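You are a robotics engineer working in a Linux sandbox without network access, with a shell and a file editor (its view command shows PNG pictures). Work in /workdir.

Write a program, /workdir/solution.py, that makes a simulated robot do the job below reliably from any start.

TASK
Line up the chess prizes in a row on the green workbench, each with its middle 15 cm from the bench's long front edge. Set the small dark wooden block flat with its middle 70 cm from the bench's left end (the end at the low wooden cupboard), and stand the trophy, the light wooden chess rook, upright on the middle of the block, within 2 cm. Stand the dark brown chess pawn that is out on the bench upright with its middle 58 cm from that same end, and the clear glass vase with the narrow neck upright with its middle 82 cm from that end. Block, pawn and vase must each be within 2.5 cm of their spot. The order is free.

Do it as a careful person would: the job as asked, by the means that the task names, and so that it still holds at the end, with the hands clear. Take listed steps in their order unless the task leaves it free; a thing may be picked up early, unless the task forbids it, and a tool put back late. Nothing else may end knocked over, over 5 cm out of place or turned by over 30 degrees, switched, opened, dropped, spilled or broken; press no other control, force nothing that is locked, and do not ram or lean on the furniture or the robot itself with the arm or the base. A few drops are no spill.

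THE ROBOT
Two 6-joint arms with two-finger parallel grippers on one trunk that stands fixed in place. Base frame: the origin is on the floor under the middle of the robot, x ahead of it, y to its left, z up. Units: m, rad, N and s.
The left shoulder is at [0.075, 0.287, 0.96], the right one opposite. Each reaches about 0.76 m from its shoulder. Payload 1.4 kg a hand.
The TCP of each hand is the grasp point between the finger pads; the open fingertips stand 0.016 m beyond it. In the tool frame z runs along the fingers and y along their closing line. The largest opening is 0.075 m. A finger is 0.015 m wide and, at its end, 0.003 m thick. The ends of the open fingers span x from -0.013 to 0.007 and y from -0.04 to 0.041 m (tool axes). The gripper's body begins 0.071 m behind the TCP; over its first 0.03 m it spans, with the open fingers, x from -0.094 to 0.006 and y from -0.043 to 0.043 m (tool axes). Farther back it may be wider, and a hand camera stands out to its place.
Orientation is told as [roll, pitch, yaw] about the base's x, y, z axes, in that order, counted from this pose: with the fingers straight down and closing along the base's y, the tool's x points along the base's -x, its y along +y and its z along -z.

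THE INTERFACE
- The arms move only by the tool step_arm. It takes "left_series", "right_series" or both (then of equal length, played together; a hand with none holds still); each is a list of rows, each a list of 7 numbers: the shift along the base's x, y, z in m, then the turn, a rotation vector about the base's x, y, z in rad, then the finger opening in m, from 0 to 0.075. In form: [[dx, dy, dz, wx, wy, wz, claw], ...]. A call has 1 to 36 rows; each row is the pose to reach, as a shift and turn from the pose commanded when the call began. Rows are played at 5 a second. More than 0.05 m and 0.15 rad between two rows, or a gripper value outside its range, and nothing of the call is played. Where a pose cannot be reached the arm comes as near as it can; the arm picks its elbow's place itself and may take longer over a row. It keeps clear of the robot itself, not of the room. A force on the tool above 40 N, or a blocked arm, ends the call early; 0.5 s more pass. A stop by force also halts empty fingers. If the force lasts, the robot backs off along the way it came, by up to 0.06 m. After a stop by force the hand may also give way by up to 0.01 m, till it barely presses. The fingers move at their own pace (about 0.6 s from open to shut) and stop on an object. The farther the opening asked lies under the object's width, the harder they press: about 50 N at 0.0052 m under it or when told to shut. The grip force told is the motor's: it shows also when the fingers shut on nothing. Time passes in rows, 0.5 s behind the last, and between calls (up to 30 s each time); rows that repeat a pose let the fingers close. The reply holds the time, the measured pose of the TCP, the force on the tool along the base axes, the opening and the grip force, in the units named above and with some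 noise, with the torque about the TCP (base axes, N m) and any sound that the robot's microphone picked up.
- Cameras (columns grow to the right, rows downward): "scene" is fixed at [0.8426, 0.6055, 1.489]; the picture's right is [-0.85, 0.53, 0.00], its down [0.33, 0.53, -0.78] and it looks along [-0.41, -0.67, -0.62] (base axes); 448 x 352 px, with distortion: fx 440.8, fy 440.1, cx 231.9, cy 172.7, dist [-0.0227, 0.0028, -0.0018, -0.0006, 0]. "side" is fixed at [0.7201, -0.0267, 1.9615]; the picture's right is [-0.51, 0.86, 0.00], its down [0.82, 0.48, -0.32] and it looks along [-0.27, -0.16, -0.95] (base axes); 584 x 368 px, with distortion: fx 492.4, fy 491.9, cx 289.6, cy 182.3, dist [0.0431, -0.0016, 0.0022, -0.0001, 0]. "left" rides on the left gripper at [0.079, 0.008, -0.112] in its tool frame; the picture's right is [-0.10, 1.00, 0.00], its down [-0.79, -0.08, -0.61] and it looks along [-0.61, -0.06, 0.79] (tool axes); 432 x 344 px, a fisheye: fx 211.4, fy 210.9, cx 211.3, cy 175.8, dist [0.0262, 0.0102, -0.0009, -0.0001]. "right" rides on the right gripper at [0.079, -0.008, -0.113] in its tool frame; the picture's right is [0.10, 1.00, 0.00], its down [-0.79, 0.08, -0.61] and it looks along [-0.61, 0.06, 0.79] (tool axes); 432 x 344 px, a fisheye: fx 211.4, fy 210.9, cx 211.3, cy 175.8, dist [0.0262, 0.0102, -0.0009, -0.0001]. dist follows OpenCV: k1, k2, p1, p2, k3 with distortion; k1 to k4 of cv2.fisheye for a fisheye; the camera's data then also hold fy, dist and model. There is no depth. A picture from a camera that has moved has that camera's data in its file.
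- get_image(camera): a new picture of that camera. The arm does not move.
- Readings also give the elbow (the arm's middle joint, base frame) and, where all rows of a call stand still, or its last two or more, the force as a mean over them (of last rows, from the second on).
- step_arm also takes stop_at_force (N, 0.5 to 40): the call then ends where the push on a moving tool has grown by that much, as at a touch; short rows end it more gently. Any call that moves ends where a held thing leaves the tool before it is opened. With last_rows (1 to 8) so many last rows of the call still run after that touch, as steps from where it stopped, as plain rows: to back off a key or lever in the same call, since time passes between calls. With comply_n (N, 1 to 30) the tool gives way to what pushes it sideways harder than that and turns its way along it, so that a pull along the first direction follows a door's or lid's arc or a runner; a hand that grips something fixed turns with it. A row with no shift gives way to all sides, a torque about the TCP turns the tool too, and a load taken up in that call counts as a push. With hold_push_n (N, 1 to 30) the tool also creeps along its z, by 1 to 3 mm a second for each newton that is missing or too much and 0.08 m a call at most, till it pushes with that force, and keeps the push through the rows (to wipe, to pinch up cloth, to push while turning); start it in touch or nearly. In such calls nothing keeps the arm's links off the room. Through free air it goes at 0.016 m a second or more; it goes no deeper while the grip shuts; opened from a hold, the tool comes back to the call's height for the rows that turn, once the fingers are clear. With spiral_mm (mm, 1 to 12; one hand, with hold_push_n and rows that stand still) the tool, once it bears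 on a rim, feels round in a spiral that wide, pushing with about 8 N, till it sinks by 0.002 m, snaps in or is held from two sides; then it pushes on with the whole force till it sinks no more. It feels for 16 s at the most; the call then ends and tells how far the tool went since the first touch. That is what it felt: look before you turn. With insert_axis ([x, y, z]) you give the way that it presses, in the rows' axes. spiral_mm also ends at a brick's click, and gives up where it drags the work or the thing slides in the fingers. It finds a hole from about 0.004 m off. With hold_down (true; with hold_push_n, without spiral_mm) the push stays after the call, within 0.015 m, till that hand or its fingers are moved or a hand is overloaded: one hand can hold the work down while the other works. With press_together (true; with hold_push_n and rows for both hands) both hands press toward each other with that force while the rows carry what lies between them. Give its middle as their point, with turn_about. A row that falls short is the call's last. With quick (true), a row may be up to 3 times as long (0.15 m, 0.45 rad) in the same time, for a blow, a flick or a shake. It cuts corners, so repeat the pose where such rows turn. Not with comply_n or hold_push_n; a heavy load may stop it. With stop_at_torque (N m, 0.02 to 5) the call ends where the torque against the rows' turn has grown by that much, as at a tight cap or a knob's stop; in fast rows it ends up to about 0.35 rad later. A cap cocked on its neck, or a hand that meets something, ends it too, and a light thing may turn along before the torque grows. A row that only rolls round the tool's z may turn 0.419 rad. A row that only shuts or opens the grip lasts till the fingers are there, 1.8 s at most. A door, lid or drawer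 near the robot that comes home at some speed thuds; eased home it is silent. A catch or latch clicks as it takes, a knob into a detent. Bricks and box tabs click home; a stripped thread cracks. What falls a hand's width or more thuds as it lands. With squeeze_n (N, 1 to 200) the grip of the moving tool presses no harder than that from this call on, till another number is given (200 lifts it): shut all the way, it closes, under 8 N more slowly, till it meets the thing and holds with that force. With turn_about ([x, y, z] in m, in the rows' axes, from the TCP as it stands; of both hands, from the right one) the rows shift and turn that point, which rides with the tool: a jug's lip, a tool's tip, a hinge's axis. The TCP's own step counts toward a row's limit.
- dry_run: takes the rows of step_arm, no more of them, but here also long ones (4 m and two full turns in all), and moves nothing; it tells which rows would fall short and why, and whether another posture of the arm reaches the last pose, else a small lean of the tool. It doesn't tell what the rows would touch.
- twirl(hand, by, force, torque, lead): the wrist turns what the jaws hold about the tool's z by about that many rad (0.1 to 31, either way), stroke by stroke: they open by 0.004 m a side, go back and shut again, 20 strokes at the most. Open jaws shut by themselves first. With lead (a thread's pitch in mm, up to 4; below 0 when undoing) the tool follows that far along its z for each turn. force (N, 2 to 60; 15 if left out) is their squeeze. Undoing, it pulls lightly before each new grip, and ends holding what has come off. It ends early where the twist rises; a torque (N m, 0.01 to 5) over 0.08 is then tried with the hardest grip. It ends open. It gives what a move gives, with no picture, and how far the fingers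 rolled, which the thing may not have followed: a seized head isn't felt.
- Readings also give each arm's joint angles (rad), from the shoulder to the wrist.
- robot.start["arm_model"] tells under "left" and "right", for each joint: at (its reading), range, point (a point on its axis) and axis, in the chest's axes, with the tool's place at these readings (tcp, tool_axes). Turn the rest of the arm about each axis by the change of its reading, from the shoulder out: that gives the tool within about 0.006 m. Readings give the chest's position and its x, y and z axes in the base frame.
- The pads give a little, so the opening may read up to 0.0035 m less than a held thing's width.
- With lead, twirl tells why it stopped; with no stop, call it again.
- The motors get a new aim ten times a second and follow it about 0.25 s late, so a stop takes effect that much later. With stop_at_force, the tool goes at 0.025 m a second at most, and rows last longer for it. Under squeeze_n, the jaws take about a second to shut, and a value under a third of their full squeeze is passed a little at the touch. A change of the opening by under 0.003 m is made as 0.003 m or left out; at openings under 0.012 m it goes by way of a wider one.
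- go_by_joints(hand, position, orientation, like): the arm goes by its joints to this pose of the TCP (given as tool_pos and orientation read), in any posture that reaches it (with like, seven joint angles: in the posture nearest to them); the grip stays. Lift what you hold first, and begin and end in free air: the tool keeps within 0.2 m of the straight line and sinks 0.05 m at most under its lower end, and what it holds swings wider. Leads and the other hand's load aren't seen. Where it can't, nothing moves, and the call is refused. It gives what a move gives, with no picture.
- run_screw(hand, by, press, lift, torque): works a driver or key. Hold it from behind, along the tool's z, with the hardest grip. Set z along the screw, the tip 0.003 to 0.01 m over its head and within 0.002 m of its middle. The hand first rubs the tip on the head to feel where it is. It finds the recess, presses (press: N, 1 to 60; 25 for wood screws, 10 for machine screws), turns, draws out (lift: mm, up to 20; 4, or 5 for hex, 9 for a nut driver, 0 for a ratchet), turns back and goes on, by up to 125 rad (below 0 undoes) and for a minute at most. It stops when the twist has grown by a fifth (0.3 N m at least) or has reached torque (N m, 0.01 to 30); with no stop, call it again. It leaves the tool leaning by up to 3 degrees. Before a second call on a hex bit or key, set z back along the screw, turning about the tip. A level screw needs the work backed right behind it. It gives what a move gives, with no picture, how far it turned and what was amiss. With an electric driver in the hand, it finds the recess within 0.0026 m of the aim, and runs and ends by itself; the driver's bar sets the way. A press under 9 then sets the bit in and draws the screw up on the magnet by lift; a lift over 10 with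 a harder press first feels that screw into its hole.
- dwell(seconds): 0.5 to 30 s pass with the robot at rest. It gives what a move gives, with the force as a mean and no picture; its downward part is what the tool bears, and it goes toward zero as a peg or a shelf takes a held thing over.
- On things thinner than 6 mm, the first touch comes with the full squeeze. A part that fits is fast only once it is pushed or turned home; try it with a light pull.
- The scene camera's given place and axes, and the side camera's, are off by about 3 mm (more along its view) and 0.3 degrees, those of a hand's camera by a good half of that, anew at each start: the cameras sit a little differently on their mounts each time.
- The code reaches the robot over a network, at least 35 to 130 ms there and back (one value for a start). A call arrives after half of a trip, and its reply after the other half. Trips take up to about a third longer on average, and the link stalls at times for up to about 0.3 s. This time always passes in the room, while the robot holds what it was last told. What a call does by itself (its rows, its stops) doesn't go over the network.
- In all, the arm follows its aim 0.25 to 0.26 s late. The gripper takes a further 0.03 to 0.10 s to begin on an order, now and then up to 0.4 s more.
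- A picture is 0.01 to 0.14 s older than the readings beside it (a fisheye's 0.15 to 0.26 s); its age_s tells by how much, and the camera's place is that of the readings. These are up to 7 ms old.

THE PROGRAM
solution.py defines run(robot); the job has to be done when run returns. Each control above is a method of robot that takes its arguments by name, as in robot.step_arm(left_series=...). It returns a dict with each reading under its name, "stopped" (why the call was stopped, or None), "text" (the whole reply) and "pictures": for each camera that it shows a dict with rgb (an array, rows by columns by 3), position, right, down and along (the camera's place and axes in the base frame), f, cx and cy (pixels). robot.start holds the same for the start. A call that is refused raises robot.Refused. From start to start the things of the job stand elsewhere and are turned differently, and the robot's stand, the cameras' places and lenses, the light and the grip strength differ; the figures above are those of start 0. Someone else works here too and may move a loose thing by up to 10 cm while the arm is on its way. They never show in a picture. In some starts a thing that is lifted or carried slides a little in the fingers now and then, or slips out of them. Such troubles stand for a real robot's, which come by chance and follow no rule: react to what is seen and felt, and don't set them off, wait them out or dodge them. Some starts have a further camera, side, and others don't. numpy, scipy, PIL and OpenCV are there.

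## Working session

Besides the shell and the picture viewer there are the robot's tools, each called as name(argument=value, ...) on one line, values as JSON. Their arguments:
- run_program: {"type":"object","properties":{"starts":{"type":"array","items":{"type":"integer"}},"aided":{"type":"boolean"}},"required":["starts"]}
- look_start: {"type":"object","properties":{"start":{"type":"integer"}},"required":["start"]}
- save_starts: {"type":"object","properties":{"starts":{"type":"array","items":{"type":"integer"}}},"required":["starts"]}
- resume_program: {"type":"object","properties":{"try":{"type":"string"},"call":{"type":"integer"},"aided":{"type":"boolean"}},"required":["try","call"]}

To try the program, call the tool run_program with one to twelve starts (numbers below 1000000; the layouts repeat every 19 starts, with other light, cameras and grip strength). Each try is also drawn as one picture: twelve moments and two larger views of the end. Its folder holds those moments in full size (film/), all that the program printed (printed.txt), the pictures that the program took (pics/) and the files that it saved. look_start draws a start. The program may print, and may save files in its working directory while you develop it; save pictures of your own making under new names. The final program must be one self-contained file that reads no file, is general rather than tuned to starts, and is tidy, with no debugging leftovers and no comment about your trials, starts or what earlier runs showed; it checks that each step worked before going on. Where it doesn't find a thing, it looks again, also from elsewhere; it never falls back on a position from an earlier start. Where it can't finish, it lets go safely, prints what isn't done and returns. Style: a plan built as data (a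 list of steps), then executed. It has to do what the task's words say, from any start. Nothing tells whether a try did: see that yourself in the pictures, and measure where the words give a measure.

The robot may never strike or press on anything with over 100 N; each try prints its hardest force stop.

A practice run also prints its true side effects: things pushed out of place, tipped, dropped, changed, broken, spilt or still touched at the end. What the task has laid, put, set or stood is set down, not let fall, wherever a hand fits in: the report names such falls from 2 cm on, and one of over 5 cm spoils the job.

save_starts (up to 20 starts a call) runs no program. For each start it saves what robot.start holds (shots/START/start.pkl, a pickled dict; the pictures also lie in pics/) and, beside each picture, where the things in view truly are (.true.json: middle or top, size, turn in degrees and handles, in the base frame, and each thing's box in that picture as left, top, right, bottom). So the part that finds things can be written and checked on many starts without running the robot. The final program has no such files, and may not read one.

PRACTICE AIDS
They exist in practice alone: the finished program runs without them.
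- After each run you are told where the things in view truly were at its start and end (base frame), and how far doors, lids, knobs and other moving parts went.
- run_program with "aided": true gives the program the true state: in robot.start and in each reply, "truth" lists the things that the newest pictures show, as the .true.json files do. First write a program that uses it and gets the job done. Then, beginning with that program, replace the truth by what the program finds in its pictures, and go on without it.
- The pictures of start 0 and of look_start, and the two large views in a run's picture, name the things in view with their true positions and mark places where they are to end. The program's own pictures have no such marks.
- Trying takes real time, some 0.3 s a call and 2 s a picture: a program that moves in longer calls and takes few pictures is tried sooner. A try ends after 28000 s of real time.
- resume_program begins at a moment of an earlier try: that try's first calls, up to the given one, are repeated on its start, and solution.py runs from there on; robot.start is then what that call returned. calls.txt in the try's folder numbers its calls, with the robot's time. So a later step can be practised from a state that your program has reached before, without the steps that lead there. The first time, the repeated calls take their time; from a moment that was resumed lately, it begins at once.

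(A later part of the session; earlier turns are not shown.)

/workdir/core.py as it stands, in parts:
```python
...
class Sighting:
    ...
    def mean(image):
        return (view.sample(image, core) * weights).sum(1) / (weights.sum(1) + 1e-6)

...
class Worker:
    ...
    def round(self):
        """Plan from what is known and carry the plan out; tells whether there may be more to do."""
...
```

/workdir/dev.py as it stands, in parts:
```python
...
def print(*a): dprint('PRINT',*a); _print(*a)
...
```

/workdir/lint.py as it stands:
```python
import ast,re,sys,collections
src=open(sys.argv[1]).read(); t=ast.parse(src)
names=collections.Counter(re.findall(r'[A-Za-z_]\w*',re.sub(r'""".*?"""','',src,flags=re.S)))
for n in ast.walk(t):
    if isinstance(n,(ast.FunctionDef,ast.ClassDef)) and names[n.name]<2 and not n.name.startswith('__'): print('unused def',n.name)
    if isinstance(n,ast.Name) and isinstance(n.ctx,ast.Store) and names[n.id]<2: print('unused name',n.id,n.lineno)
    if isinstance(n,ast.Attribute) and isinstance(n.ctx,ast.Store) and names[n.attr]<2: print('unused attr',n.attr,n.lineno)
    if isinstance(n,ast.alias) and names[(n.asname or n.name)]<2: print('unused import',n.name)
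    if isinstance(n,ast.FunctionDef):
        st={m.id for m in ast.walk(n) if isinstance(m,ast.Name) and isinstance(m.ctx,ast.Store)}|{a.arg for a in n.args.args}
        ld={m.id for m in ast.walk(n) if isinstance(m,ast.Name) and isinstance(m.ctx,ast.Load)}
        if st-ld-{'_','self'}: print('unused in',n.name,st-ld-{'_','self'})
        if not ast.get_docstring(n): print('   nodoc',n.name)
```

run_program(starts=[106,107,108,109,110,111,112,113,114,115])

```text
start 106: the program ran to its end; ended at 223 s after 189 calls; force stops 0; side effects: none; picture: runs/019_start106/film.png
truly, at the start (base frame, m): walnut plinth middle [0.498, -0.201, 0.81], turned 66.0 degrees; workbench front strip top [0.475, -0.25, 0.8], turned -90.0 degrees; chess rook middle [0.413, -0.087, 0.828], turned -8.0 degrees; walnut plinth top top [0.498, -0.201, 0.819], turned 54.0 degrees; chess pawn middle [0.468, 0.278, 0.824], turned 144.0 degrees; bud vase middle [0.486, -0.347, 0.875], turned 171.0 degrees; big cardboard offcut middle [0.695, 0.069, 0.802], turned -88.0 degrees
truly, at the end (base frame, m): walnut plinth middle [0.504, -0.051, 0.81], turned 135.0 degrees; workbench front strip top [0.475, -0.25, 0.8], turned -90.0 degrees; chess rook middle [0.505, -0.05, 0.848], turned -8.0 degrees; walnut plinth top top [0.504, -0.051, 0.819], turned 123.0 degrees; chess pawn middle [0.501, 0.067, 0.824], turned 114.0 degrees; bud vase middle [0.503, -0.17, 0.875], turned -174.0 degrees
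truly, parts that move: right turn button turns from 0 (shut) to 90 (open) degrees: -0 at the start, -0 to -0 on the way, -0 at the end; blue motor shaft turns from 0 (shut) to 360 (open) degrees: 0 at the start, 0 to 0 on the way, 0 at the end; left turn button turns from 0 (shut) to 90 (open) degrees: 0 at the start, 0 to 0 on the way, 0 at the end; left outlet switch turns from -12 (shut) to 12 (open) degrees: -12 at the start, -12 to -12 on the way, -12 at the end
Done: block, rook, pawn and vase stand in their places.

start 107: the program ran to its end; ended at 285 s after 230 calls; force stops 0; side effects: none; picture: runs/019_start107/film.png
truly, at the start (base frame, m): walnut plinth middle [0.373, -0.313, 0.81], turned 84.0 degrees; workbench front strip top [0.475, -0.25, 0.8], turned -90.0 degrees; chess rook middle [0.402, -0.169, 0.828], turned 89.0 degrees; walnut plinth top top [0.373, -0.313, 0.819], turned 72.0 degrees; chess pawn middle [0.422, 0.28, 0.824], turned -41.0 degrees; bud vase middle [0.518, -0.235, 0.875], turned 81.0 degrees; big cardboard offcut middle [0.695, 0.069, 0.802], turned -88.0 degrees
truly, at the end (base frame, m): walnut plinth middle [0.498, -0.054, 0.81], turned 120.0 degrees; workbench front strip top [0.475, -0.25, 0.8], turned -90.0 degrees; chess rook middle [0.499, -0.057, 0.848], turned 89.0 degrees; walnut plinth top top [0.498, -0.054, 0.819], turned 108.0 degrees; chess pawn middle [0.499, 0.067, 0.824], turned -72.0 degrees; bud vase middle [0.504, -0.172, 0.875], turned 81.0 degrees
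truly, parts that move: blue motor shaft turns from 0 (shut) to 360 (open) degrees: 0 at the start, 0 to 0 on the way, 0 at the end; right turn button turns from 0 (shut) to 90 (open) degrees: -0 at the start, -0 to -0 on the way, -0 at the end; left turn button turns from 0 (shut) to 90 (open) degrees: 0 at the start, 0 to 0 on the way, 0 at the end
Done: block, rook, pawn and vase stand in their places.

start 108: the program ran to its end; ended at 236 s after 195 calls; force stops 0; side effects: none; picture: runs/019_start108/film.png
truly, at the start (base frame, m): walnut plinth middle [0.378, -0.17, 0.81], turned -79.0 degrees; workbench front strip top [0.475, -0.2, 0.8], turned -90.0 degrees; chess rook middle [0.429, 0.042, 0.828], turned 143.0 degrees; walnut plinth top top [0.378, -0.17, 0.819], turned -91.0 degrees; chess pawn middle [0.484, 0.325, 0.824], turned -32.0 degrees; bud vase middle [0.572, -0.143, 0.875], turned 24.0 degrees
truly, at the end (base frame, m): walnut plinth middle [0.503, -0.003, 0.81], turned -91.0 degrees; workbench front strip top [0.475, -0.2, 0.8], turned -90.0 degrees; chess rook middle [0.504, -0.003, 0.848], turned 143.0 degrees; walnut plinth top top [0.503, -0.003, 0.819], turned -103.0 degrees; chess pawn middle [0.504, 0.114, 0.824], turned -62.0 degrees; bud vase middle [0.506, -0.121, 0.875], turned 24.0 degrees
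truly, parts that move: right turn button turns from 0 (shut) to 90 (open) degrees: -0 at the start, -0 to -0 on the way, -0 at the end; left turn button turns from 0 (shut) to 90 (open) degrees: 0 at the start, 0 to 0 on the way, 0 at the end; left outlet switch turns from -12 (shut) to 12 (open) degrees: -12 at the start, -12 to -12 on the way, -12 at the end
Done: block, rook, pawn and vase stand in their places.

start 109: the program ran to its end; ended at 227 s after 193 calls; force stops 0; side effects: none; picture: runs/019_start109/film.png
truly, at the start (base frame, m): walnut plinth middle [0.442, -0.241, 0.81], turned 64.0 degrees; workbench front strip top [0.475, -0.2, 0.8], turned -90.0 degrees; chess rook middle [0.414, -0.09, 0.828], turned 91.0 degrees; walnut plinth top top [0.442, -0.241, 0.819], turned 52.0 degrees; chess pawn middle [0.43, 0.154, 0.824], turned 47.0 degrees; bud vase middle [0.434, -0.35, 0.875], turned 117.0 degrees; big cardboard offcut middle [0.695, 0.119, 0.802], turned -88.0 degrees
truly, at the end (base frame, m): walnut plinth middle [0.505, -0.001, 0.81], turned 104.0 degrees; workbench front strip top [0.475, -0.2, 0.8], turned -90.0 degrees; chess rook middle [0.506, 0.0, 0.848], turned 106.0 degrees; walnut plinth top top [0.505, -0.001, 0.819], turned 92.0 degrees; chess pawn middle [0.498, 0.119, 0.824], turned 32.0 degrees; bud vase middle [0.508, -0.12, 0.875], turned 131.0 degrees
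truly, parts that move: right turn button turns from 0 (shut) to 90 (open) degrees: -0 at the start, -0 to -0 on the way, -0 at the end; left turn button turns from 0 (shut) to 90 (open) degrees: 0 at the start, 0 to 0 on the way, 0 at the end
Done: block, rook, pawn and vase stand in their places.

start 110: the program ran to its end; ended at 229 s after 186 calls; force stops 0; side effects: none; picture: runs/019_start110/film.png
truly, at the start (base frame, m): walnut plinth middle [0.328, -0.259, 0.81], turned -46.0 degrees; workbench front strip top [0.425, -0.25, 0.8], turned -90.0 degrees; chess rook middle [0.382, -0.182, 0.828], turned 170.0 degrees; walnut plinth top top [0.328, -0.259, 0.819], turned -58.0 degrees; chess pawn middle [0.359, 0.066, 0.824], turned 86.0 degrees; bud vase middle [0.502, -0.393, 0.875], turned -105.0 degrees; big cardboard offcut middle [0.645, 0.069, 0.802], turned -88.0 degrees
truly, at the end (base frame, m): walnut plinth middle [0.451, -0.05, 0.81], turned -60.0 degrees; workbench front strip top [0.425, -0.25, 0.8], turned -90.0 degrees; chess rook middle [0.451, -0.05, 0.848], turned -176.0 degrees; walnut plinth top top [0.451, -0.05, 0.819], turned -72.0 degrees; chess pawn middle [0.452, 0.07, 0.824], turned 101.0 degrees; bud vase middle [0.452, -0.17, 0.875], turned -75.0 degrees; motor lead middle [0.628, 0.522, 0.811]
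truly, parts that move: blue motor shaft turns from 0 (shut) to 360 (open) degrees: 0 at the start, 0 to 0 on the way, 0 at the end; right turn button turns from 0 (shut) to 90 (open) degrees: -0 at the start, -0 to -0 on the way, -0 at the end; left turn button turns from 0 (shut) to 90 (open) degrees: 0 at the start, 0 to 0 on the way, 0 at the end
Done: block, rook, pawn and vase stand in their places.

start 111: the program ran to its end; ended at 244 s after 204 calls; force stops 0; side effects: none; picture: runs/019_start111/film.png
truly, at the start (base frame, m): walnut plinth middle [0.471, -0.256, 0.81], turned 77.0 degrees; workbench front strip top [0.475, -0.2, 0.8], turned -90.0 degrees; chess rook middle [0.498, -0.123, 0.828], turned 77.0 degrees; walnut plinth top top [0.471, -0.256, 0.819], turned 65.0 degrees; chess pawn middle [0.506, 0.334, 0.824], turned -98.0 degrees; bud vase middle [0.579, -0.255, 0.875], turned 177.0 degrees
truly, at the end (base frame, m): walnut plinth middle [0.506, 0.002, 0.81], turned 120.0 degrees; workbench front strip top [0.475, -0.2, 0.8], turned -90.0 degrees; chess rook middle [0.507, 0.003, 0.848], turned 92.0 degrees; walnut plinth top top [0.506, 0.002, 0.819], turned 108.0 degrees; chess pawn middle [0.502, 0.118, 0.824], turned -113.0 degrees; bud vase middle [0.505, -0.122, 0.875], turned -168.0 degrees
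truly, parts that move: right turn button turns from 0 (shut) to 90 (open) degrees: -0 at the start, -0 to -0 on the way, -0 at the end; blue motor shaft turns from 0 (shut) to 360 (open) degrees: 0 at the start, 0 to 0 on the way, 0 at the end; left turn button turns from 0 (shut) to 90 (open) degrees: 0 at the start, 0 to 0 on the way, 0 at the end; left outlet switch turns from -12 (shut) to 12 (open) degrees: -12 at the start, -12 to -12 on the way, -12 at the end
Done: block, rook, pawn and vase stand in their places.

start 112: the program ran to its end; ended at 214 s after 185 calls; force stops 0; side effects: none; picture: runs/019_start112/film.png
truly, at the start (base frame, m): walnut plinth middle [0.546, -0.178, 0.81], turned -133.0 degrees; workbench front strip top [0.475, -0.2, 0.8], turned -90.0 degrees; chess rook middle [0.439, -0.017, 0.828], turned -166.0 degrees; walnut plinth top top [0.546, -0.178, 0.819], turned -145.0 degrees; chess pawn middle [0.367, 0.213, 0.824], turned 91.0 degrees; bud vase middle [0.435, -0.331, 0.875], turned -84.0 degrees; big cardboard offcut middle [0.695, 0.119, 0.802], turned -88.0 degrees
truly, at the end (base frame, m): walnut plinth middle [0.502, -0.001, 0.81], turned -75.0 degrees; workbench front strip top [0.475, -0.2, 0.8], turned -90.0 degrees; chess rook middle [0.506, -0.002, 0.848], turned -151.0 degrees; walnut plinth top top [0.502, -0.001, 0.819], turned -87.0 degrees; chess pawn middle [0.501, 0.116, 0.824], turned 76.0 degrees; bud vase middle [0.507, -0.122, 0.875], turned -69.0 degrees
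truly, parts that move: blue motor shaft turns from 0 (shut) to 360 (open) degrees: 0 at the start, 0 to 0 on the way, 0 at the end; right turn button turns from 0 (shut) to 90 (open) degrees: -0 at the start, -0 to -0 on the way, -0 at the end; left turn button turns from 0 (shut) to 90 (open) degrees: 0 at the start, 0 to 0 on the way, 0 at the end
Done: block, rook, pawn and vase stand in their places.

start 113: the program ran to its end; ended at 251 s after 218 calls; force stops 0; side effects: none; picture: runs/019_start113/film.png
truly, at the start (base frame, m): walnut plinth middle [0.417, -0.123, 0.81], turned -33.0 degrees; workbench front strip top [0.475, -0.2, 0.8], turned -90.0 degrees; chess rook middle [0.39, 0.069, 0.828], turned -36.0 degrees; walnut plinth top top [0.417, -0.123, 0.819], turned -45.0 degrees; chess pawn middle [0.522, 0.318, 0.824], turned 107.0 degrees; bud vase middle [0.538, -0.337, 0.875], turned 29.0 degrees; big cardboard offcut middle [0.695, 0.119, 0.802], turned -88.0 degrees
truly, at the end (base frame, m): walnut plinth middle [0.499, -0.008, 0.81], turned -60.0 degrees; workbench front strip top [0.475, -0.2, 0.8], turned -90.0 degrees; chess rook middle [0.5, -0.009, 0.848], turned -37.0 degrees; walnut plinth top top [0.499, -0.008, 0.819], turned -72.0 degrees; chess pawn middle [0.502, 0.117, 0.824], turned 77.0 degrees; bud vase middle [0.507, -0.123, 0.875], turned 43.0 degrees
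truly, parts that move: right turn button turns from 0 (shut) to 90 (open) degrees: -0 at the start, -0 to -0 on the way, -0 at the end; left turn button turns from 0 (shut) to 90 (open) degrees: 0 at the start, 0 to 0 on the way, 0 at the end; left outlet switch turns from -12 (shut) to 12 (open) degrees: -12 at the start, -12 to -12 on the way, -12 at the end
Looking and planning anew: the vase slid in the fingers
Done: block, rook, pawn and vase stand in their places.

start 114: the program ran to its end; ended at 224 s after 189 calls; force stops 0; side effects: none; picture: runs/019_start114/film.png
truly, at the start (base frame, m): walnut plinth middle [0.441, -0.279, 0.81], turned 34.0 degrees; workbench front strip top [0.475, -0.2, 0.8], turned -90.0 degrees; chess rook middle [0.375, -0.046, 0.828], turned 9.0 degrees; walnut plinth top top [0.441, -0.279, 0.819], turned 22.0 degrees; chess pawn middle [0.459, 0.188, 0.824], turned -120.0 degrees; bud vase middle [0.548, -0.302, 0.875], turned 177.0 degrees; big cardboard offcut middle [0.695, 0.119, 0.802], turned -88.0 degrees
truly, at the end (base frame, m): walnut plinth middle [0.504, 0.004, 0.81], turned 59.0 degrees; workbench front strip top [0.475, -0.2, 0.8], turned -90.0 degrees; chess rook middle [0.508, 0.001, 0.848], turned 24.0 degrees; walnut plinth top top [0.504, 0.004, 0.819], turned 47.0 degrees; chess pawn middle [0.502, 0.12, 0.824], turned -120.0 degrees; bud vase middle [0.504, -0.115, 0.875], turned -168.0 degrees
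truly, parts that move: right turn button turns from 0 (shut) to 90 (open) degrees: -0 at the start, -0 to -0 on the way, -0 at the end; blue motor shaft turns from 0 (shut) to 360 (open) degrees: 0 at the start, 0 to 0 on the way, 0 at the end; left turn button turns from 0 (shut) to 90 (open) degrees: 0 at the start, 0 to 0 on the way, 0 at the end
Done: block, rook, pawn and vase stand in their places.

start 115: the program ran to its end; ended at 222 s after 189 calls; force stops 0; side effects: none; picture: runs/019_start115/film.png
truly, at the start (base frame, m): walnut plinth middle [0.474, -0.184, 0.81], turned 129.0 degrees; workbench front strip top [0.475, -0.15, 0.8], turned -90.0 degrees; chess rook middle [0.39, -0.037, 0.828], turned -155.0 degrees; walnut plinth top top [0.474, -0.184, 0.819], turned 117.0 degrees; chess pawn middle [0.431, 0.179, 0.824], turned -106.0 degrees; bud vase middle [0.563, -0.297, 0.875], turned 61.0 degrees
truly, at the end (base frame, m): walnut plinth middle [0.501, 0.047, 0.81], turned 165.0 degrees; workbench front strip top [0.475, -0.15, 0.8], turned -90.0 degrees; chess rook middle [0.502, 0.047, 0.848], turned -140.0 degrees; walnut plinth top top [0.501, 0.047, 0.819], turned 153.0 degrees; chess pawn middle [0.502, 0.168, 0.824], turned -106.0 degrees; bud vase middle [0.503, -0.071, 0.875], turned 91.0 degrees
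truly, parts that move: blue motor shaft turns from 0 (shut) to 360 (open) degrees: 0 at the start, 0 to 0 on the way, 0 at the end; right turn button turns from 0 (shut) to 90 (open) degrees: -0 at the start, -0 to -0 on the way, -0 at the end; left turn button turns from 0 (shut) to 90 (open) degrees: 0 at the start, 0 to 0 on the way, 0 at the end
Done: block, rook, pawn and vase stand in their places.
```

View /workdir/runs/019_start113/film.png

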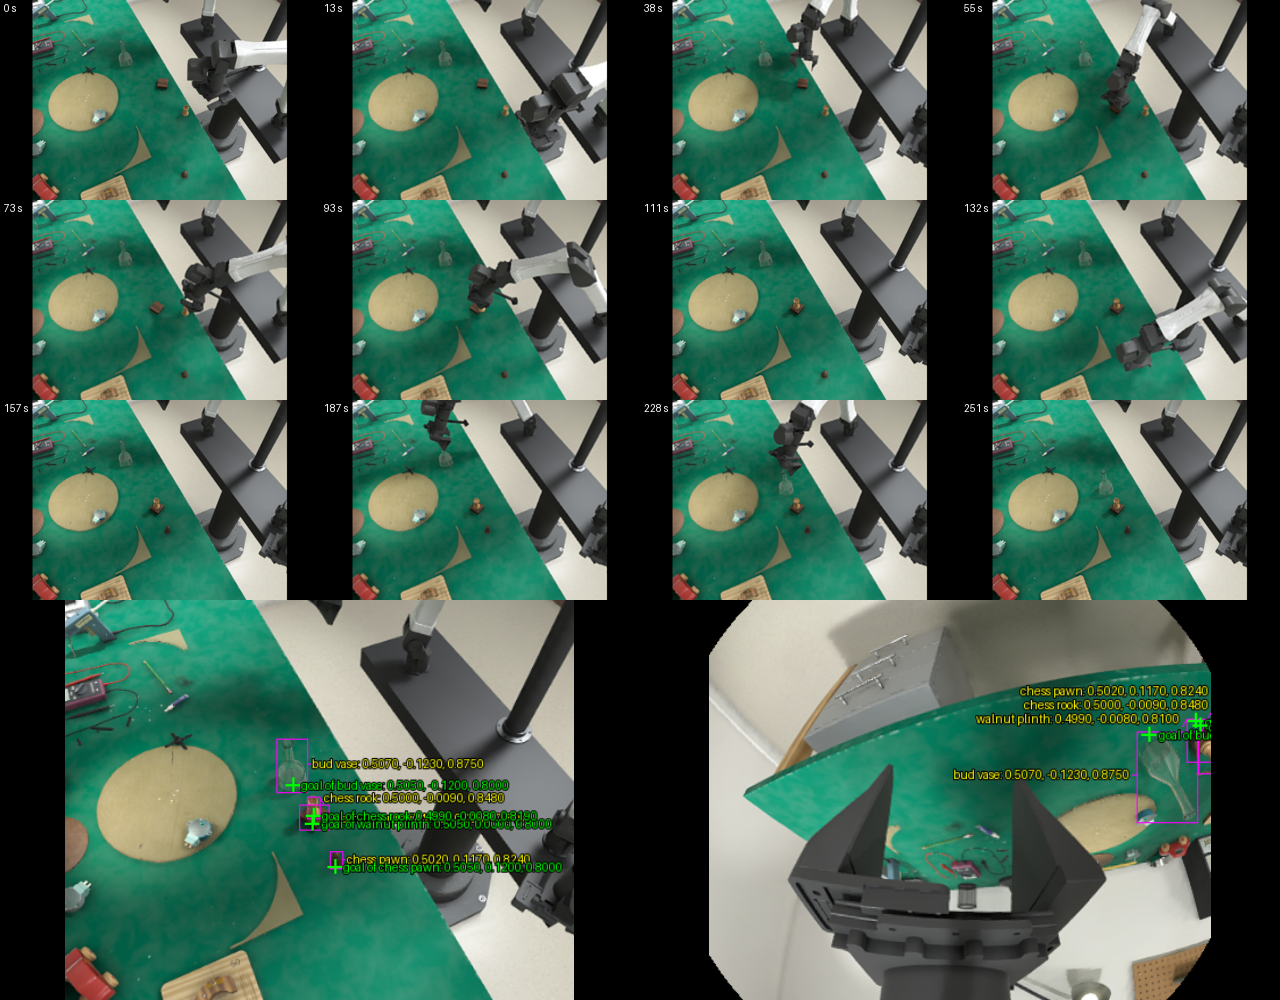

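run_program(starts=[116,117,118,119,120,121,122,123,124,125,126,127])

```text
start 116: the program ran to its end; ended at 263 s after 220 calls; force stops 0; side effects: none; picture: runs/020_start116/film.png
truly, at the start (base frame, m): walnut plinth middle [0.376, -0.201, 0.81], turned 9.0 degrees; workbench front strip top [0.425, -0.15, 0.8], turned -90.0 degrees; chess rook middle [0.385, -0.008, 0.828], turned 10.0 degrees; walnut plinth top top [0.376, -0.201, 0.819], turned -3.0 degrees; chess pawn middle [0.468, 0.259, 0.824], turned -60.0 degrees; bud vase middle [0.509, -0.225, 0.875], turned 129.0 degrees; big cardboard offcut middle [0.645, 0.169, 0.802], turned -88.0 degrees
truly, at the end (base frame, m): walnut plinth middle [0.452, 0.051, 0.81], turned 14.0 degrees; workbench front strip top [0.425, -0.15, 0.8], turned -90.0 degrees; chess rook middle [0.453, 0.049, 0.848], turned -20.0 degrees; walnut plinth top top [0.452, 0.051, 0.819], turned 2.0 degrees; chess pawn middle [0.451, 0.169, 0.824], turned -74.0 degrees; bud vase middle [0.454, -0.067, 0.875], turned 144.0 degrees; super glue tube middle [0.649, -0.448, 0.805], turned 118.0 degrees; big cardboard offcut middle [0.645, 0.169, 0.802], turned -88.0 degrees
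truly, parts that move: right turn button turns from 0 (shut) to 90 (open) degrees: -0 at the start, -0 to -0 on the way, -0 at the end; left turn button turns from 0 (shut) to 90 (open) degrees: 0 at the start, 0 to 0 on the way, 0 at the end
Looking and planning anew: the block slid in the fingers
Done: block, rook, pawn and vase stand in their places.

start 117: the program ran to its end; ended at 238 s after 194 calls; force stops 0; side effects: none; picture: runs/020_start117/film.png
truly, at the start (base frame, m): walnut plinth middle [0.428, -0.248, 0.81], turned 129.0 degrees; workbench front strip top [0.475, -0.2, 0.8], turned -90.0 degrees; chess rook middle [0.383, -0.041, 0.828], turned -71.0 degrees; walnut plinth top top [0.428, -0.248, 0.819], turned 117.0 degrees; chess pawn middle [0.439, 0.152, 0.824], turned 81.0 degrees; bud vase middle [0.565, -0.243, 0.875], turned -120.0 degrees
truly, at the end (base frame, m): walnut plinth middle [0.503, -0.008, 0.81], turned 135.0 degrees; workbench front strip top [0.475, -0.2, 0.8], turned -90.0 degrees; chess rook middle [0.502, -0.007, 0.848], turned -85.0 degrees; walnut plinth top top [0.503, -0.008, 0.819], turned 123.0 degrees; chess pawn middle [0.498, 0.114, 0.824], turned 66.0 degrees; bud vase middle [0.502, -0.126, 0.875], turned -105.0 degrees
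truly, parts that move: blue motor shaft turns from 0 (shut) to 360 (open) degrees: 0 at the start, 0 to 0 on the way, 0 at the end; right turn button turns from 0 (shut) to 90 (open) degrees: -0 at the start, -0 to -0 on the way, -0 at the end; left turn button turns from 0 (shut) to 90 (open) degrees: 0 at the start, 0 to 0 on the way, 0 at the end
Looking and planning anew: the block is not where it was
Done: block, rook, pawn and vase stand in their places.

start 118: the program ran to its end; ended at 242 s after 197 calls; force stops 0; side effects: none; picture: runs/020_start118/film.png
truly, at the start (base frame, m): walnut plinth middle [0.519, -0.052, 0.81], turned 18.0 degrees; workbench front strip top [0.525, -0.15, 0.8], turned -90.0 degrees; chess rook middle [0.443, -0.05, 0.828], turned 33.0 degrees; walnut plinth top top [0.519, -0.052, 0.819], turned 6.0 degrees; chess pawn middle [0.55, 0.298, 0.824], turned 134.0 degrees; bud vase middle [0.497, -0.319, 0.875], turned 123.0 degrees
truly, at the end (base frame, m): walnut plinth middle [0.553, 0.045, 0.81], turned 59.0 degrees; workbench front strip top [0.525, -0.15, 0.8], turned -90.0 degrees; chess rook middle [0.554, 0.045, 0.848], turned 57.0 degrees; walnut plinth top top [0.553, 0.045, 0.819], turned 47.0 degrees; chess pawn middle [0.552, 0.166, 0.824], turned 119.0 degrees; bud vase middle [0.557, -0.068, 0.875], turned 153.0 degrees
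truly, parts that move: blue motor shaft turns from 0 (shut) to 360 (open) degrees: 0 at the start, 0 to 0 on the way, 0 at the end; right turn button turns from 0 (shut) to 90 (open) degrees: -0 at the start, -0 to -0 on the way, -0 at the end; left turn button turns from 0 (shut) to 90 (open) degrees: 0 at the start, 0 to 0 on the way, 0 at the end
Looking and planning anew: the rook is not where it was
Done: block, rook, pawn and vase stand in their places.

start 119: the program ran to its end; ended at 329 s after 222 calls; force stops 0; side effects: none; picture: runs/020_start119/film.png
truly, at the start (base frame, m): walnut plinth middle [0.469, -0.23, 0.81], turned -13.0 degrees; workbench front strip top [0.525, -0.15, 0.8], turned -90.0 degrees; chess rook middle [0.481, -0.032, 0.828], turned -165.0 degrees; walnut plinth top top [0.469, -0.23, 0.819], turned -25.0 degrees; chess pawn middle [0.508, 0.383, 0.824], turned -68.0 degrees; bud vase middle [0.524, -0.137, 0.875], turned -39.0 degrees
truly, at the end (base frame, m): walnut plinth middle [0.552, 0.044, 0.81], turned 15.0 degrees; workbench front strip top [0.525, -0.15, 0.8], turned -90.0 degrees; chess rook middle [0.555, 0.039, 0.848], turned 177.0 degrees; walnut plinth top top [0.552, 0.044, 0.819], turned 3.0 degrees; chess pawn middle [0.548, 0.166, 0.824], turned -98.0 degrees; bud vase middle [0.554, -0.072, 0.875], turned -24.0 degrees
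truly, parts that move: left turn button turns from 0 (shut) to 90 (open) degrees: 0 at the start, 0 to 0 on the way, 0 at the end; right turn button turns from 0 (shut) to 90 (open) degrees: -0 at the start, -0 to -0 on the way, -0 at the end; left outlet switch turns from -12 (shut) to 12 (open) degrees: -12 at the start, -12 to -12 on the way, -12 at the end
Looking and planning anew: the rook is not where it was
Done: block, rook, pawn and vase stand in their places.

start 120: the program ran to its end; ended at 243 s after 194 calls; force stops 0; side effects: none; picture: runs/020_start120/film.png
truly, at the start (base frame, m): walnut plinth middle [0.449, -0.26, 0.81], turned 147.0 degrees; workbench front strip top [0.475, -0.15, 0.8], turned -90.0 degrees; chess rook middle [0.364, 0.042, 0.828], turned -75.0 degrees; walnut plinth top top [0.449, -0.26, 0.819], turned 135.0 degrees; chess pawn middle [0.438, 0.206, 0.824], turned 60.0 degrees; bud vase middle [0.545, -0.271, 0.875], turned -67.0 degrees
truly, at the end (base frame, m): walnut plinth middle [0.505, 0.043, 0.81], turned -135.0 degrees; workbench front strip top [0.475, -0.15, 0.8], turned -90.0 degrees; chess rook middle [0.507, 0.04, 0.848], turned -59.0 degrees; walnut plinth top top [0.505, 0.043, 0.819], turned -147.0 degrees; chess pawn middle [0.501, 0.167, 0.824], turned 60.0 degrees; bud vase middle [0.503, -0.072, 0.875], turned -37.0 degrees
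truly, parts that move: blue motor shaft turns from 0 (shut) to 360 (open) degrees: 0 at the start, 0 to 0 on the way, 0 at the end; right turn button turns from 0 (shut) to 90 (open) degrees: -0 at the start, -0 to -0 on the way, -0 at the end; left turn button turns from 0 (shut) to 90 (open) degrees: 0 at the start, 0 to 0 on the way, 0 at the end
Done: block, rook, pawn and vase stand in their places.

start 121: the program ran to its end; ended at 221 s after 188 calls; force stops 0; side effects: none; picture: runs/020_start121/film.png
truly, at the start (base frame, m): walnut plinth middle [0.537, -0.264, 0.81], turned 164.0 degrees; workbench front strip top [0.575, -0.2, 0.8], turned -90.0 degrees; chess rook middle [0.599, -0.095, 0.828], turned -127.0 degrees; walnut plinth top top [0.537, -0.264, 0.819], turned 152.0 degrees; chess pawn middle [0.466, 0.294, 0.824], turned 65.0 degrees; bud vase middle [0.662, -0.295, 0.875], turned -83.0 degrees
truly, at the end (base frame, m): walnut plinth middle [0.601, -0.002, 0.81], turned -175.0 degrees; workbench front strip top [0.575, -0.2, 0.8], turned -90.0 degrees; chess rook middle [0.603, 0.0, 0.848], turned -126.0 degrees; walnut plinth top top [0.601, -0.002, 0.819], turned 173.0 degrees; chess pawn middle [0.6, 0.117, 0.824], turned 50.0 degrees; bud vase middle [0.601, -0.122, 0.875], turned -67.0 degrees
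truly, parts that move: right turn button turns from 0 (shut) to 90 (open) degrees: -0 at the start, -0 to -0 on the way, -0 at the end; left turn button turns from 0 (shut) to 90 (open) degrees: 0 at the start, 0 to 0 on the way, 0 at the end
Done: block, rook, pawn and vase stand in their places.

start 122: the program ran to its end; ended at 220 s after 186 calls; force stops 0; side effects: none; picture: runs/020_start122/film.png
truly, at the start (base frame, m): walnut plinth middle [0.496, -0.172, 0.81], turned -53.0 degrees; workbench front strip top [0.475, -0.2, 0.8], turned -90.0 degrees; chess rook middle [0.417, 0.031, 0.828], turned -38.0 degrees; walnut plinth top top [0.496, -0.172, 0.819], turned -65.0 degrees; chess pawn middle [0.378, 0.274, 0.824], turned -25.0 degrees; bud vase middle [0.551, -0.311, 0.875], turned -22.0 degrees; big cardboard offcut middle [0.695, 0.119, 0.802], turned -88.0 degrees
truly, at the end (base frame, m): walnut plinth middle [0.501, -0.001, 0.81], turned -75.0 degrees; workbench front strip top [0.475, -0.2, 0.8], turned -90.0 degrees; chess rook middle [0.503, -0.001, 0.848], turned -23.0 degrees; walnut plinth top top [0.501, -0.001, 0.819], turned -87.0 degrees; chess pawn middle [0.501, 0.119, 0.824], turned -55.0 degrees; bud vase middle [0.504, -0.117, 0.875], turned -6.0 degrees
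truly, parts that move: right turn button turns from 0 (shut) to 90 (open) degrees: -0 at the start, -0 to -0 on the way, -0 at the end; left turn button turns from 0 (shut) to 90 (open) degrees: 0 at the start, 0 to 0 on the way, 0 at the end
Done: block, rook, pawn and vase stand in their places.

start 123: the program ran to its end; ended at 236 s after 192 calls; force stops 0; side effects: none; picture: runs/020_start123/film.png
truly, at the start (base frame, m): walnut plinth middle [0.42, -0.248, 0.81], turned 128.0 degrees; workbench front strip top [0.425, -0.2, 0.8], turned -90.0 degrees; chess rook middle [0.458, -0.117, 0.828], turned -104.0 degrees; walnut plinth top top [0.42, -0.248, 0.819], turned 116.0 degrees; chess pawn middle [0.394, 0.265, 0.824], turned 164.0 degrees; bud vase middle [0.484, -0.394, 0.875], turned 108.0 degrees; big cardboard offcut middle [0.645, 0.119, 0.802], turned -88.0 degrees; black cross connector middle [0.678, -0.362, 0.81], turned -74.0 degrees
truly, at the end (base frame, m): walnut plinth middle [0.453, 0.0, 0.81], turned 120.0 degrees; workbench front strip top [0.425, -0.2, 0.8], turned -90.0 degrees; chess rook middle [0.453, 0.002, 0.848], turned -104.0 degrees; walnut plinth top top [0.453, 0.0, 0.819], turned 108.0 degrees; chess pawn middle [0.451, 0.118, 0.824], turned 135.0 degrees; bud vase middle [0.453, -0.12, 0.875], turned 153.0 degrees; motor lead middle [0.628, 0.572, 0.811]; super glue tube middle [0.649, -0.498, 0.805], turned 118.0 degrees
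truly, parts that move: right turn button turns from 0 (shut) to 90 (open) degrees: -0 at the start, -0 to -0 on the way, -0 at the end; blue motor shaft turns from 0 (shut) to 360 (open) degrees: 0 at the start, 0 to 0 on the way, 0 at the end; left turn button turns from 0 (shut) to 90 (open) degrees: 0 at the start, 0 to 0 on the way, 0 at the end
Done: block, rook, pawn and vase stand in their places.

start 124: the program ran to its end; ended at 212 s after 182 calls; force stops 0; side effects: none; picture: runs/020_start124/film.png
truly, at the start (base frame, m): walnut plinth middle [0.385, -0.249, 0.81], turned 41.0 degrees; workbench front strip top [0.475, -0.2, 0.8], turned -90.0 degrees; chess rook middle [0.413, -0.024, 0.828], turned -77.0 degrees; walnut plinth top top [0.385, -0.249, 0.819], turned 29.0 degrees; chess pawn middle [0.496, 0.324, 0.824], turned 177.0 degrees; bud vase middle [0.571, -0.148, 0.875], turned -129.0 degrees
truly, at the end (base frame, m): walnut plinth middle [0.501, 0.0, 0.81], turned 45.0 degrees; workbench front strip top [0.475, -0.2, 0.8], turned -90.0 degrees; chess rook middle [0.501, 0.0, 0.848], turned -92.0 degrees; walnut plinth top top [0.501, 0.0, 0.819], turned 33.0 degrees; chess pawn middle [0.502, 0.119, 0.824], turned 162.0 degrees; bud vase middle [0.504, -0.12, 0.875], turned -129.0 degrees
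truly, parts that move: blue motor shaft turns from 0 (shut) to 360 (open) degrees: 0 at the start, 0 to 0 on the way, 0 at the end; left outlet switch turns from -12 (shut) to 12 (open) degrees: -12 at the start, -12 to -12 on the way, -12 at the end; left turn button turns from 0 (shut) to 90 (open) degrees: 0 at the start, 0 to 0 on the way, 0 at the end; right turn button turns from 0 (shut) to 90 (open) degrees: -0 at the start, -0 to -0 on the way, -0 at the end
Done: block, rook, pawn and vase stand in their places.

start 125: the program ran to its end; ended at 238 s after 197 calls; force stops 0; side effects: none; picture: runs/020_start125/film.png
truly, at the start (base frame, m): walnut plinth middle [0.498, -0.201, 0.81], turned 66.0 degrees; workbench front strip top [0.475, -0.25, 0.8], turned -90.0 degrees; chess rook middle [0.413, -0.087, 0.828], turned -8.0 degrees; walnut plinth top top [0.498, -0.201, 0.819], turned 54.0 degrees; chess pawn middle [0.468, 0.278, 0.824], turned 144.0 degrees; bud vase middle [0.486, -0.347, 0.875], turned 171.0 degrees; big cardboard offcut middle [0.695, 0.069, 0.802], turned -88.0 degrees
truly, at the end (base frame, m): walnut plinth middle [0.503, -0.051, 0.81], turned 134.0 degrees; workbench front strip top [0.475, -0.25, 0.8], turned -90.0 degrees; chess rook middle [0.502, -0.052, 0.848], turned -8.0 degrees; walnut plinth top top [0.503, -0.051, 0.819], turned 122.0 degrees; chess pawn middle [0.499, 0.068, 0.824], turned 114.0 degrees; bud vase middle [0.505, -0.171, 0.875], turned -174.0 degrees
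truly, parts that move: blue motor shaft turns from 0 (shut) to 360 (open) degrees: 0 at the start, 0 to 0 on the way, 0 at the end; right turn button turns from 0 (shut) to 90 (open) degrees: -0 at the start, -0 to -0 on the way, -0 at the end; left outlet switch turns from -12 (shut) to 12 (open) degrees: -12 at the start, -12 to -12 on the way, -12 at the end; left turn button turns from 0 (shut) to 90 (open) degrees: 0 at the start, 0 to 0 on the way, 0 at the end
Looking and planning anew: the block is not where it was
Done: block, rook, pawn and vase stand in their places.

start 126: the program ran to its end; ended at 269 s after 194 calls; force stops 0; side effects: none; picture: runs/020_start126/film.png
truly, at the start (base frame, m): walnut plinth middle [0.373, -0.313, 0.81], turned 84.0 degrees; workbench front strip top [0.475, -0.25, 0.8], turned -90.0 degrees; chess rook middle [0.402, -0.169, 0.828], turned 89.0 degrees; walnut plinth top top [0.373, -0.313, 0.819], turned 72.0 degrees; chess pawn middle [0.422, 0.28, 0.824], turned -41.0 degrees; bud vase middle [0.518, -0.235, 0.875], turned 81.0 degrees; big cardboard offcut middle [0.695, 0.069, 0.802], turned -88.0 degrees
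truly, at the end (base frame, m): walnut plinth middle [0.502, -0.053, 0.81], turned 120.0 degrees; workbench front strip top [0.475, -0.25, 0.8], turned -90.0 degrees; chess rook middle [0.503, -0.054, 0.848], turned 69.0 degrees; walnut plinth top top [0.502, -0.053, 0.819], turned 108.0 degrees; chess pawn middle [0.499, 0.068, 0.824], turned -73.0 degrees; bud vase middle [0.507, -0.171, 0.875], turned 81.0 degrees
truly, parts that move: right turn button turns from 0 (shut) to 90 (open) degrees: -0 at the start, -0 to -0 on the way, -0 at the end; blue motor shaft turns from 0 (shut) to 360 (open) degrees: 0 at the start, 0 to 0 on the way, 0 at the end; left turn button turns from 0 (shut) to 90 (open) degrees: 0 at the start, 0 to 0 on the way, 0 at the end
Looking and planning anew: the rook is not where it was
Done: block, rook, pawn and vase stand in their places.

start 127: the program ran to its end; ended at 228 s after 187 calls; force stops 0; side effects: none; picture: runs/020_start127/film.png
truly, at the start (base frame, m): walnut plinth middle [0.378, -0.17, 0.81], turned -79.0 degrees; workbench front strip top [0.475, -0.2, 0.8], turned -90.0 degrees; chess rook middle [0.429, 0.042, 0.828], turned 143.0 degrees; walnut plinth top top [0.378, -0.17, 0.819], turned -91.0 degrees; chess pawn middle [0.484, 0.325, 0.824], turned -32.0 degrees; bud vase middle [0.572, -0.143, 0.875], turned 24.0 degrees; big cardboard offcut middle [0.695, 0.119, 0.802], turned -88.0 degrees
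truly, at the end (base frame, m): walnut plinth middle [0.502, -0.007, 0.81], turned -90.0 degrees; workbench front strip top [0.475, -0.2, 0.8], turned -90.0 degrees; chess rook middle [0.504, -0.007, 0.848], turned 143.0 degrees; walnut plinth top top [0.502, -0.007, 0.819], turned -102.0 degrees; chess pawn middle [0.502, 0.114, 0.824], turned -62.0 degrees; bud vase middle [0.506, -0.124, 0.875], turned 24.0 degrees
truly, parts that move: right turn button turns from 0 (shut) to 90 (open) degrees: -0 at the start, -0 to -0 on the way, -0 at the end; left turn button turns from 0 (shut) to 90 (open) degrees: 0 at the start, 0 to 0 on the way, 0 at the end; left outlet switch turns from -12 (shut) to 12 (open) degrees: -12 at the start, -12 to -12 on the way, -12 at the end
Done: block, rook, pawn and vase stand in their places.
```

```bash
cd /workdir && cmp core.py solution.py && cp solution.py safe_v2.py && ls runs/020_start119 && cat > /tmp/m.py <<'EOF'
import numpy as np
# start: strip xy, block xy, rook xy, pawn xy, vase xy (true end positions as reported)
D={106:(.475,-.25,.504,-.051,.505,-.05,.501,.067,.503,-.17),107:(.475,-.25,.498,-.054,.499,-.057,.499,.067,.504,-.172),
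108:(.475,-.2,.503,-.003,.504,-.003,.504,.114,.506,-.121),109:(.475,-.2,.505,-.001,.506,0,.498,.119,.508,-.12),
110:(.425,-.25,.451,-.05,.451,-.05,.452,.07,.452,-.17),111:(.475,-.2,.506,.002,.507,.003,.502,.118,.505,-.122),
112:(.475,-.2,.502,-.001,.506,-.002,.501,.116,.507,-.122),113:(.475,-.2,.499,-.008,.5,-.009,.502,.117,.507,-.123),
114:(.475,-.2,.504,.004,.508,.001,.502,.12,.504,-.115),115:(.475,-.15,.501,.047,.502,.047,.502,.168,.503,-.071),
116:(.425,-.15,.452,.051,.453,.049,.451,.169,.454,-.067),117:(.475,-.2,.503,-.008,.502,-.007,.498,.114,.502,-.126),
118:(.525,-.15,.553,.045,.554,.045,.552,.166,.557,-.068),119:(.525,-.15,.552,.044,.555,.039,.548,.166,.554,-.072),
120:(.475,-.15,.505,.043,.507,.04,.501,.167,.503,-.072),121:(.575,-.2,.601,-.002,.603,0,.6,.117,.601,-.122),
122:(.475,-.2,.501,-.001,.503,-.001,.501,.119,.504,-.117),123:(.425,-.2,.453,0,.453,.002,.451,.118,.453,-.12),
124:(.475,-.2,.501,0,.501,0,.502,.119,.504,-.12),125:(.475,-.25,.503,-.051,.502,-.052,.499,.068,.505,-.171),
126:(.475,-.25,.502,-.053,.503,-.054,.499,.068,.507,-.171),127:(.475,-.2,.502,-.007,.504,-.007,.502,.114,.506,-.124)}
E=[]
for k,v in D.items():
    s,b,r,p,w=np.reshape(v,(5,2)); g=s+[.03,.2]
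    E.append([1000*np.linalg.norm(x) for x in (b-g,r-b,p-g-[0,.12],w-g+[0,.12])])
print(len(E),'tries; worst mm block/rook/pawn/vase',np.max(E,0).round(1),'mean',np.mean(E,0).round(1))
EOF
python /tmp/m.py; grep -H "anew" runs/019_*/printed.txt runs/020_*/printed.txt; grep -nE "open\(|pickle|truth|import " solution.py; grep -n "#" solution.py; python lint.py solution.py | grep -v nodoc; wc -l solution.py
```

```text
calls.txt
film
film.png
pics
printed.txt
solution.py
22 tries; worst mm block/rook/pawn/vase [10.   5.8  9.2  6.7] mean [4.6 2.1 5.3 2.9]
runs/019_start113/printed.txt:Looking and planning anew: the vase slid in the fingers
runs/020_start116/printed.txt:Looking and planning anew: the block slid in the fingers
runs/020_start117/printed.txt:Looking and planning anew: the block is not where it was
runs/020_start118/printed.txt:Looking and planning anew: the rook is not where it was
runs/020_start119/printed.txt:Looking and planning anew: the rook is not where it was
runs/020_start125/printed.txt:Looking and planning anew: the block is not where it was
runs/020_start126/printed.txt:Looking and planning anew: the rook is not where it was
7:import copy
8:import itertools
9:from dataclasses import dataclass, replace
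10:from functools import cached_property
12:import cv2
13:import numpy as np
14:from scipy.ndimage import map_coordinates
15:from scipy.spatial.transform import Rotation
941:        """Where the hand is believed to be in truth."""
23:# ------------------------------------------------------------------------------ the job
47:# ----------------------------------------------------------------------------- geometry
129:# --------------------------------------------------------------------------- the things
289:# --------------------------------------------------------------------- the arms' joints
354:# ------------------------------------------------------------------------- the pictures
593:# --------------------------------------------------------------------------- the belief
911:# ----------------------------------------------------------------------------- the arms
999:# ----------------------------------------------------------------------------- planning
1296:# ---------------------------------------------------------------------------- the doing
1573 solution.py
```

View /workdir/runs/020_start119/film.png

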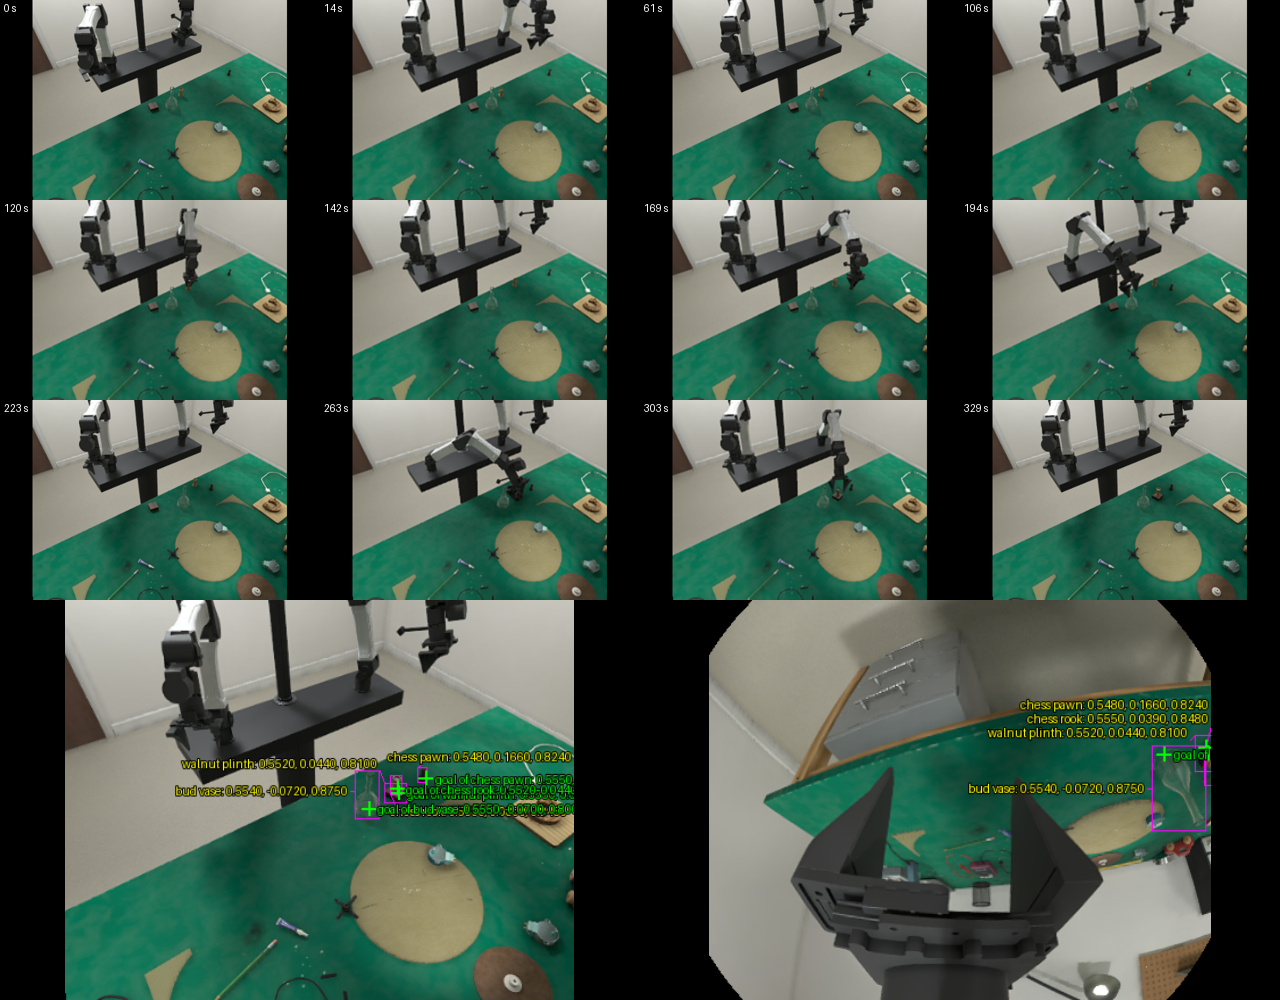

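```bash
cd /workdir && for d in runs/019_* runs/020_*; do cmp -s $d/solution.py solution.py && echo same || echo "DIFFERS $d"; done | sort | uniq -c
```

```text
     22 same
```

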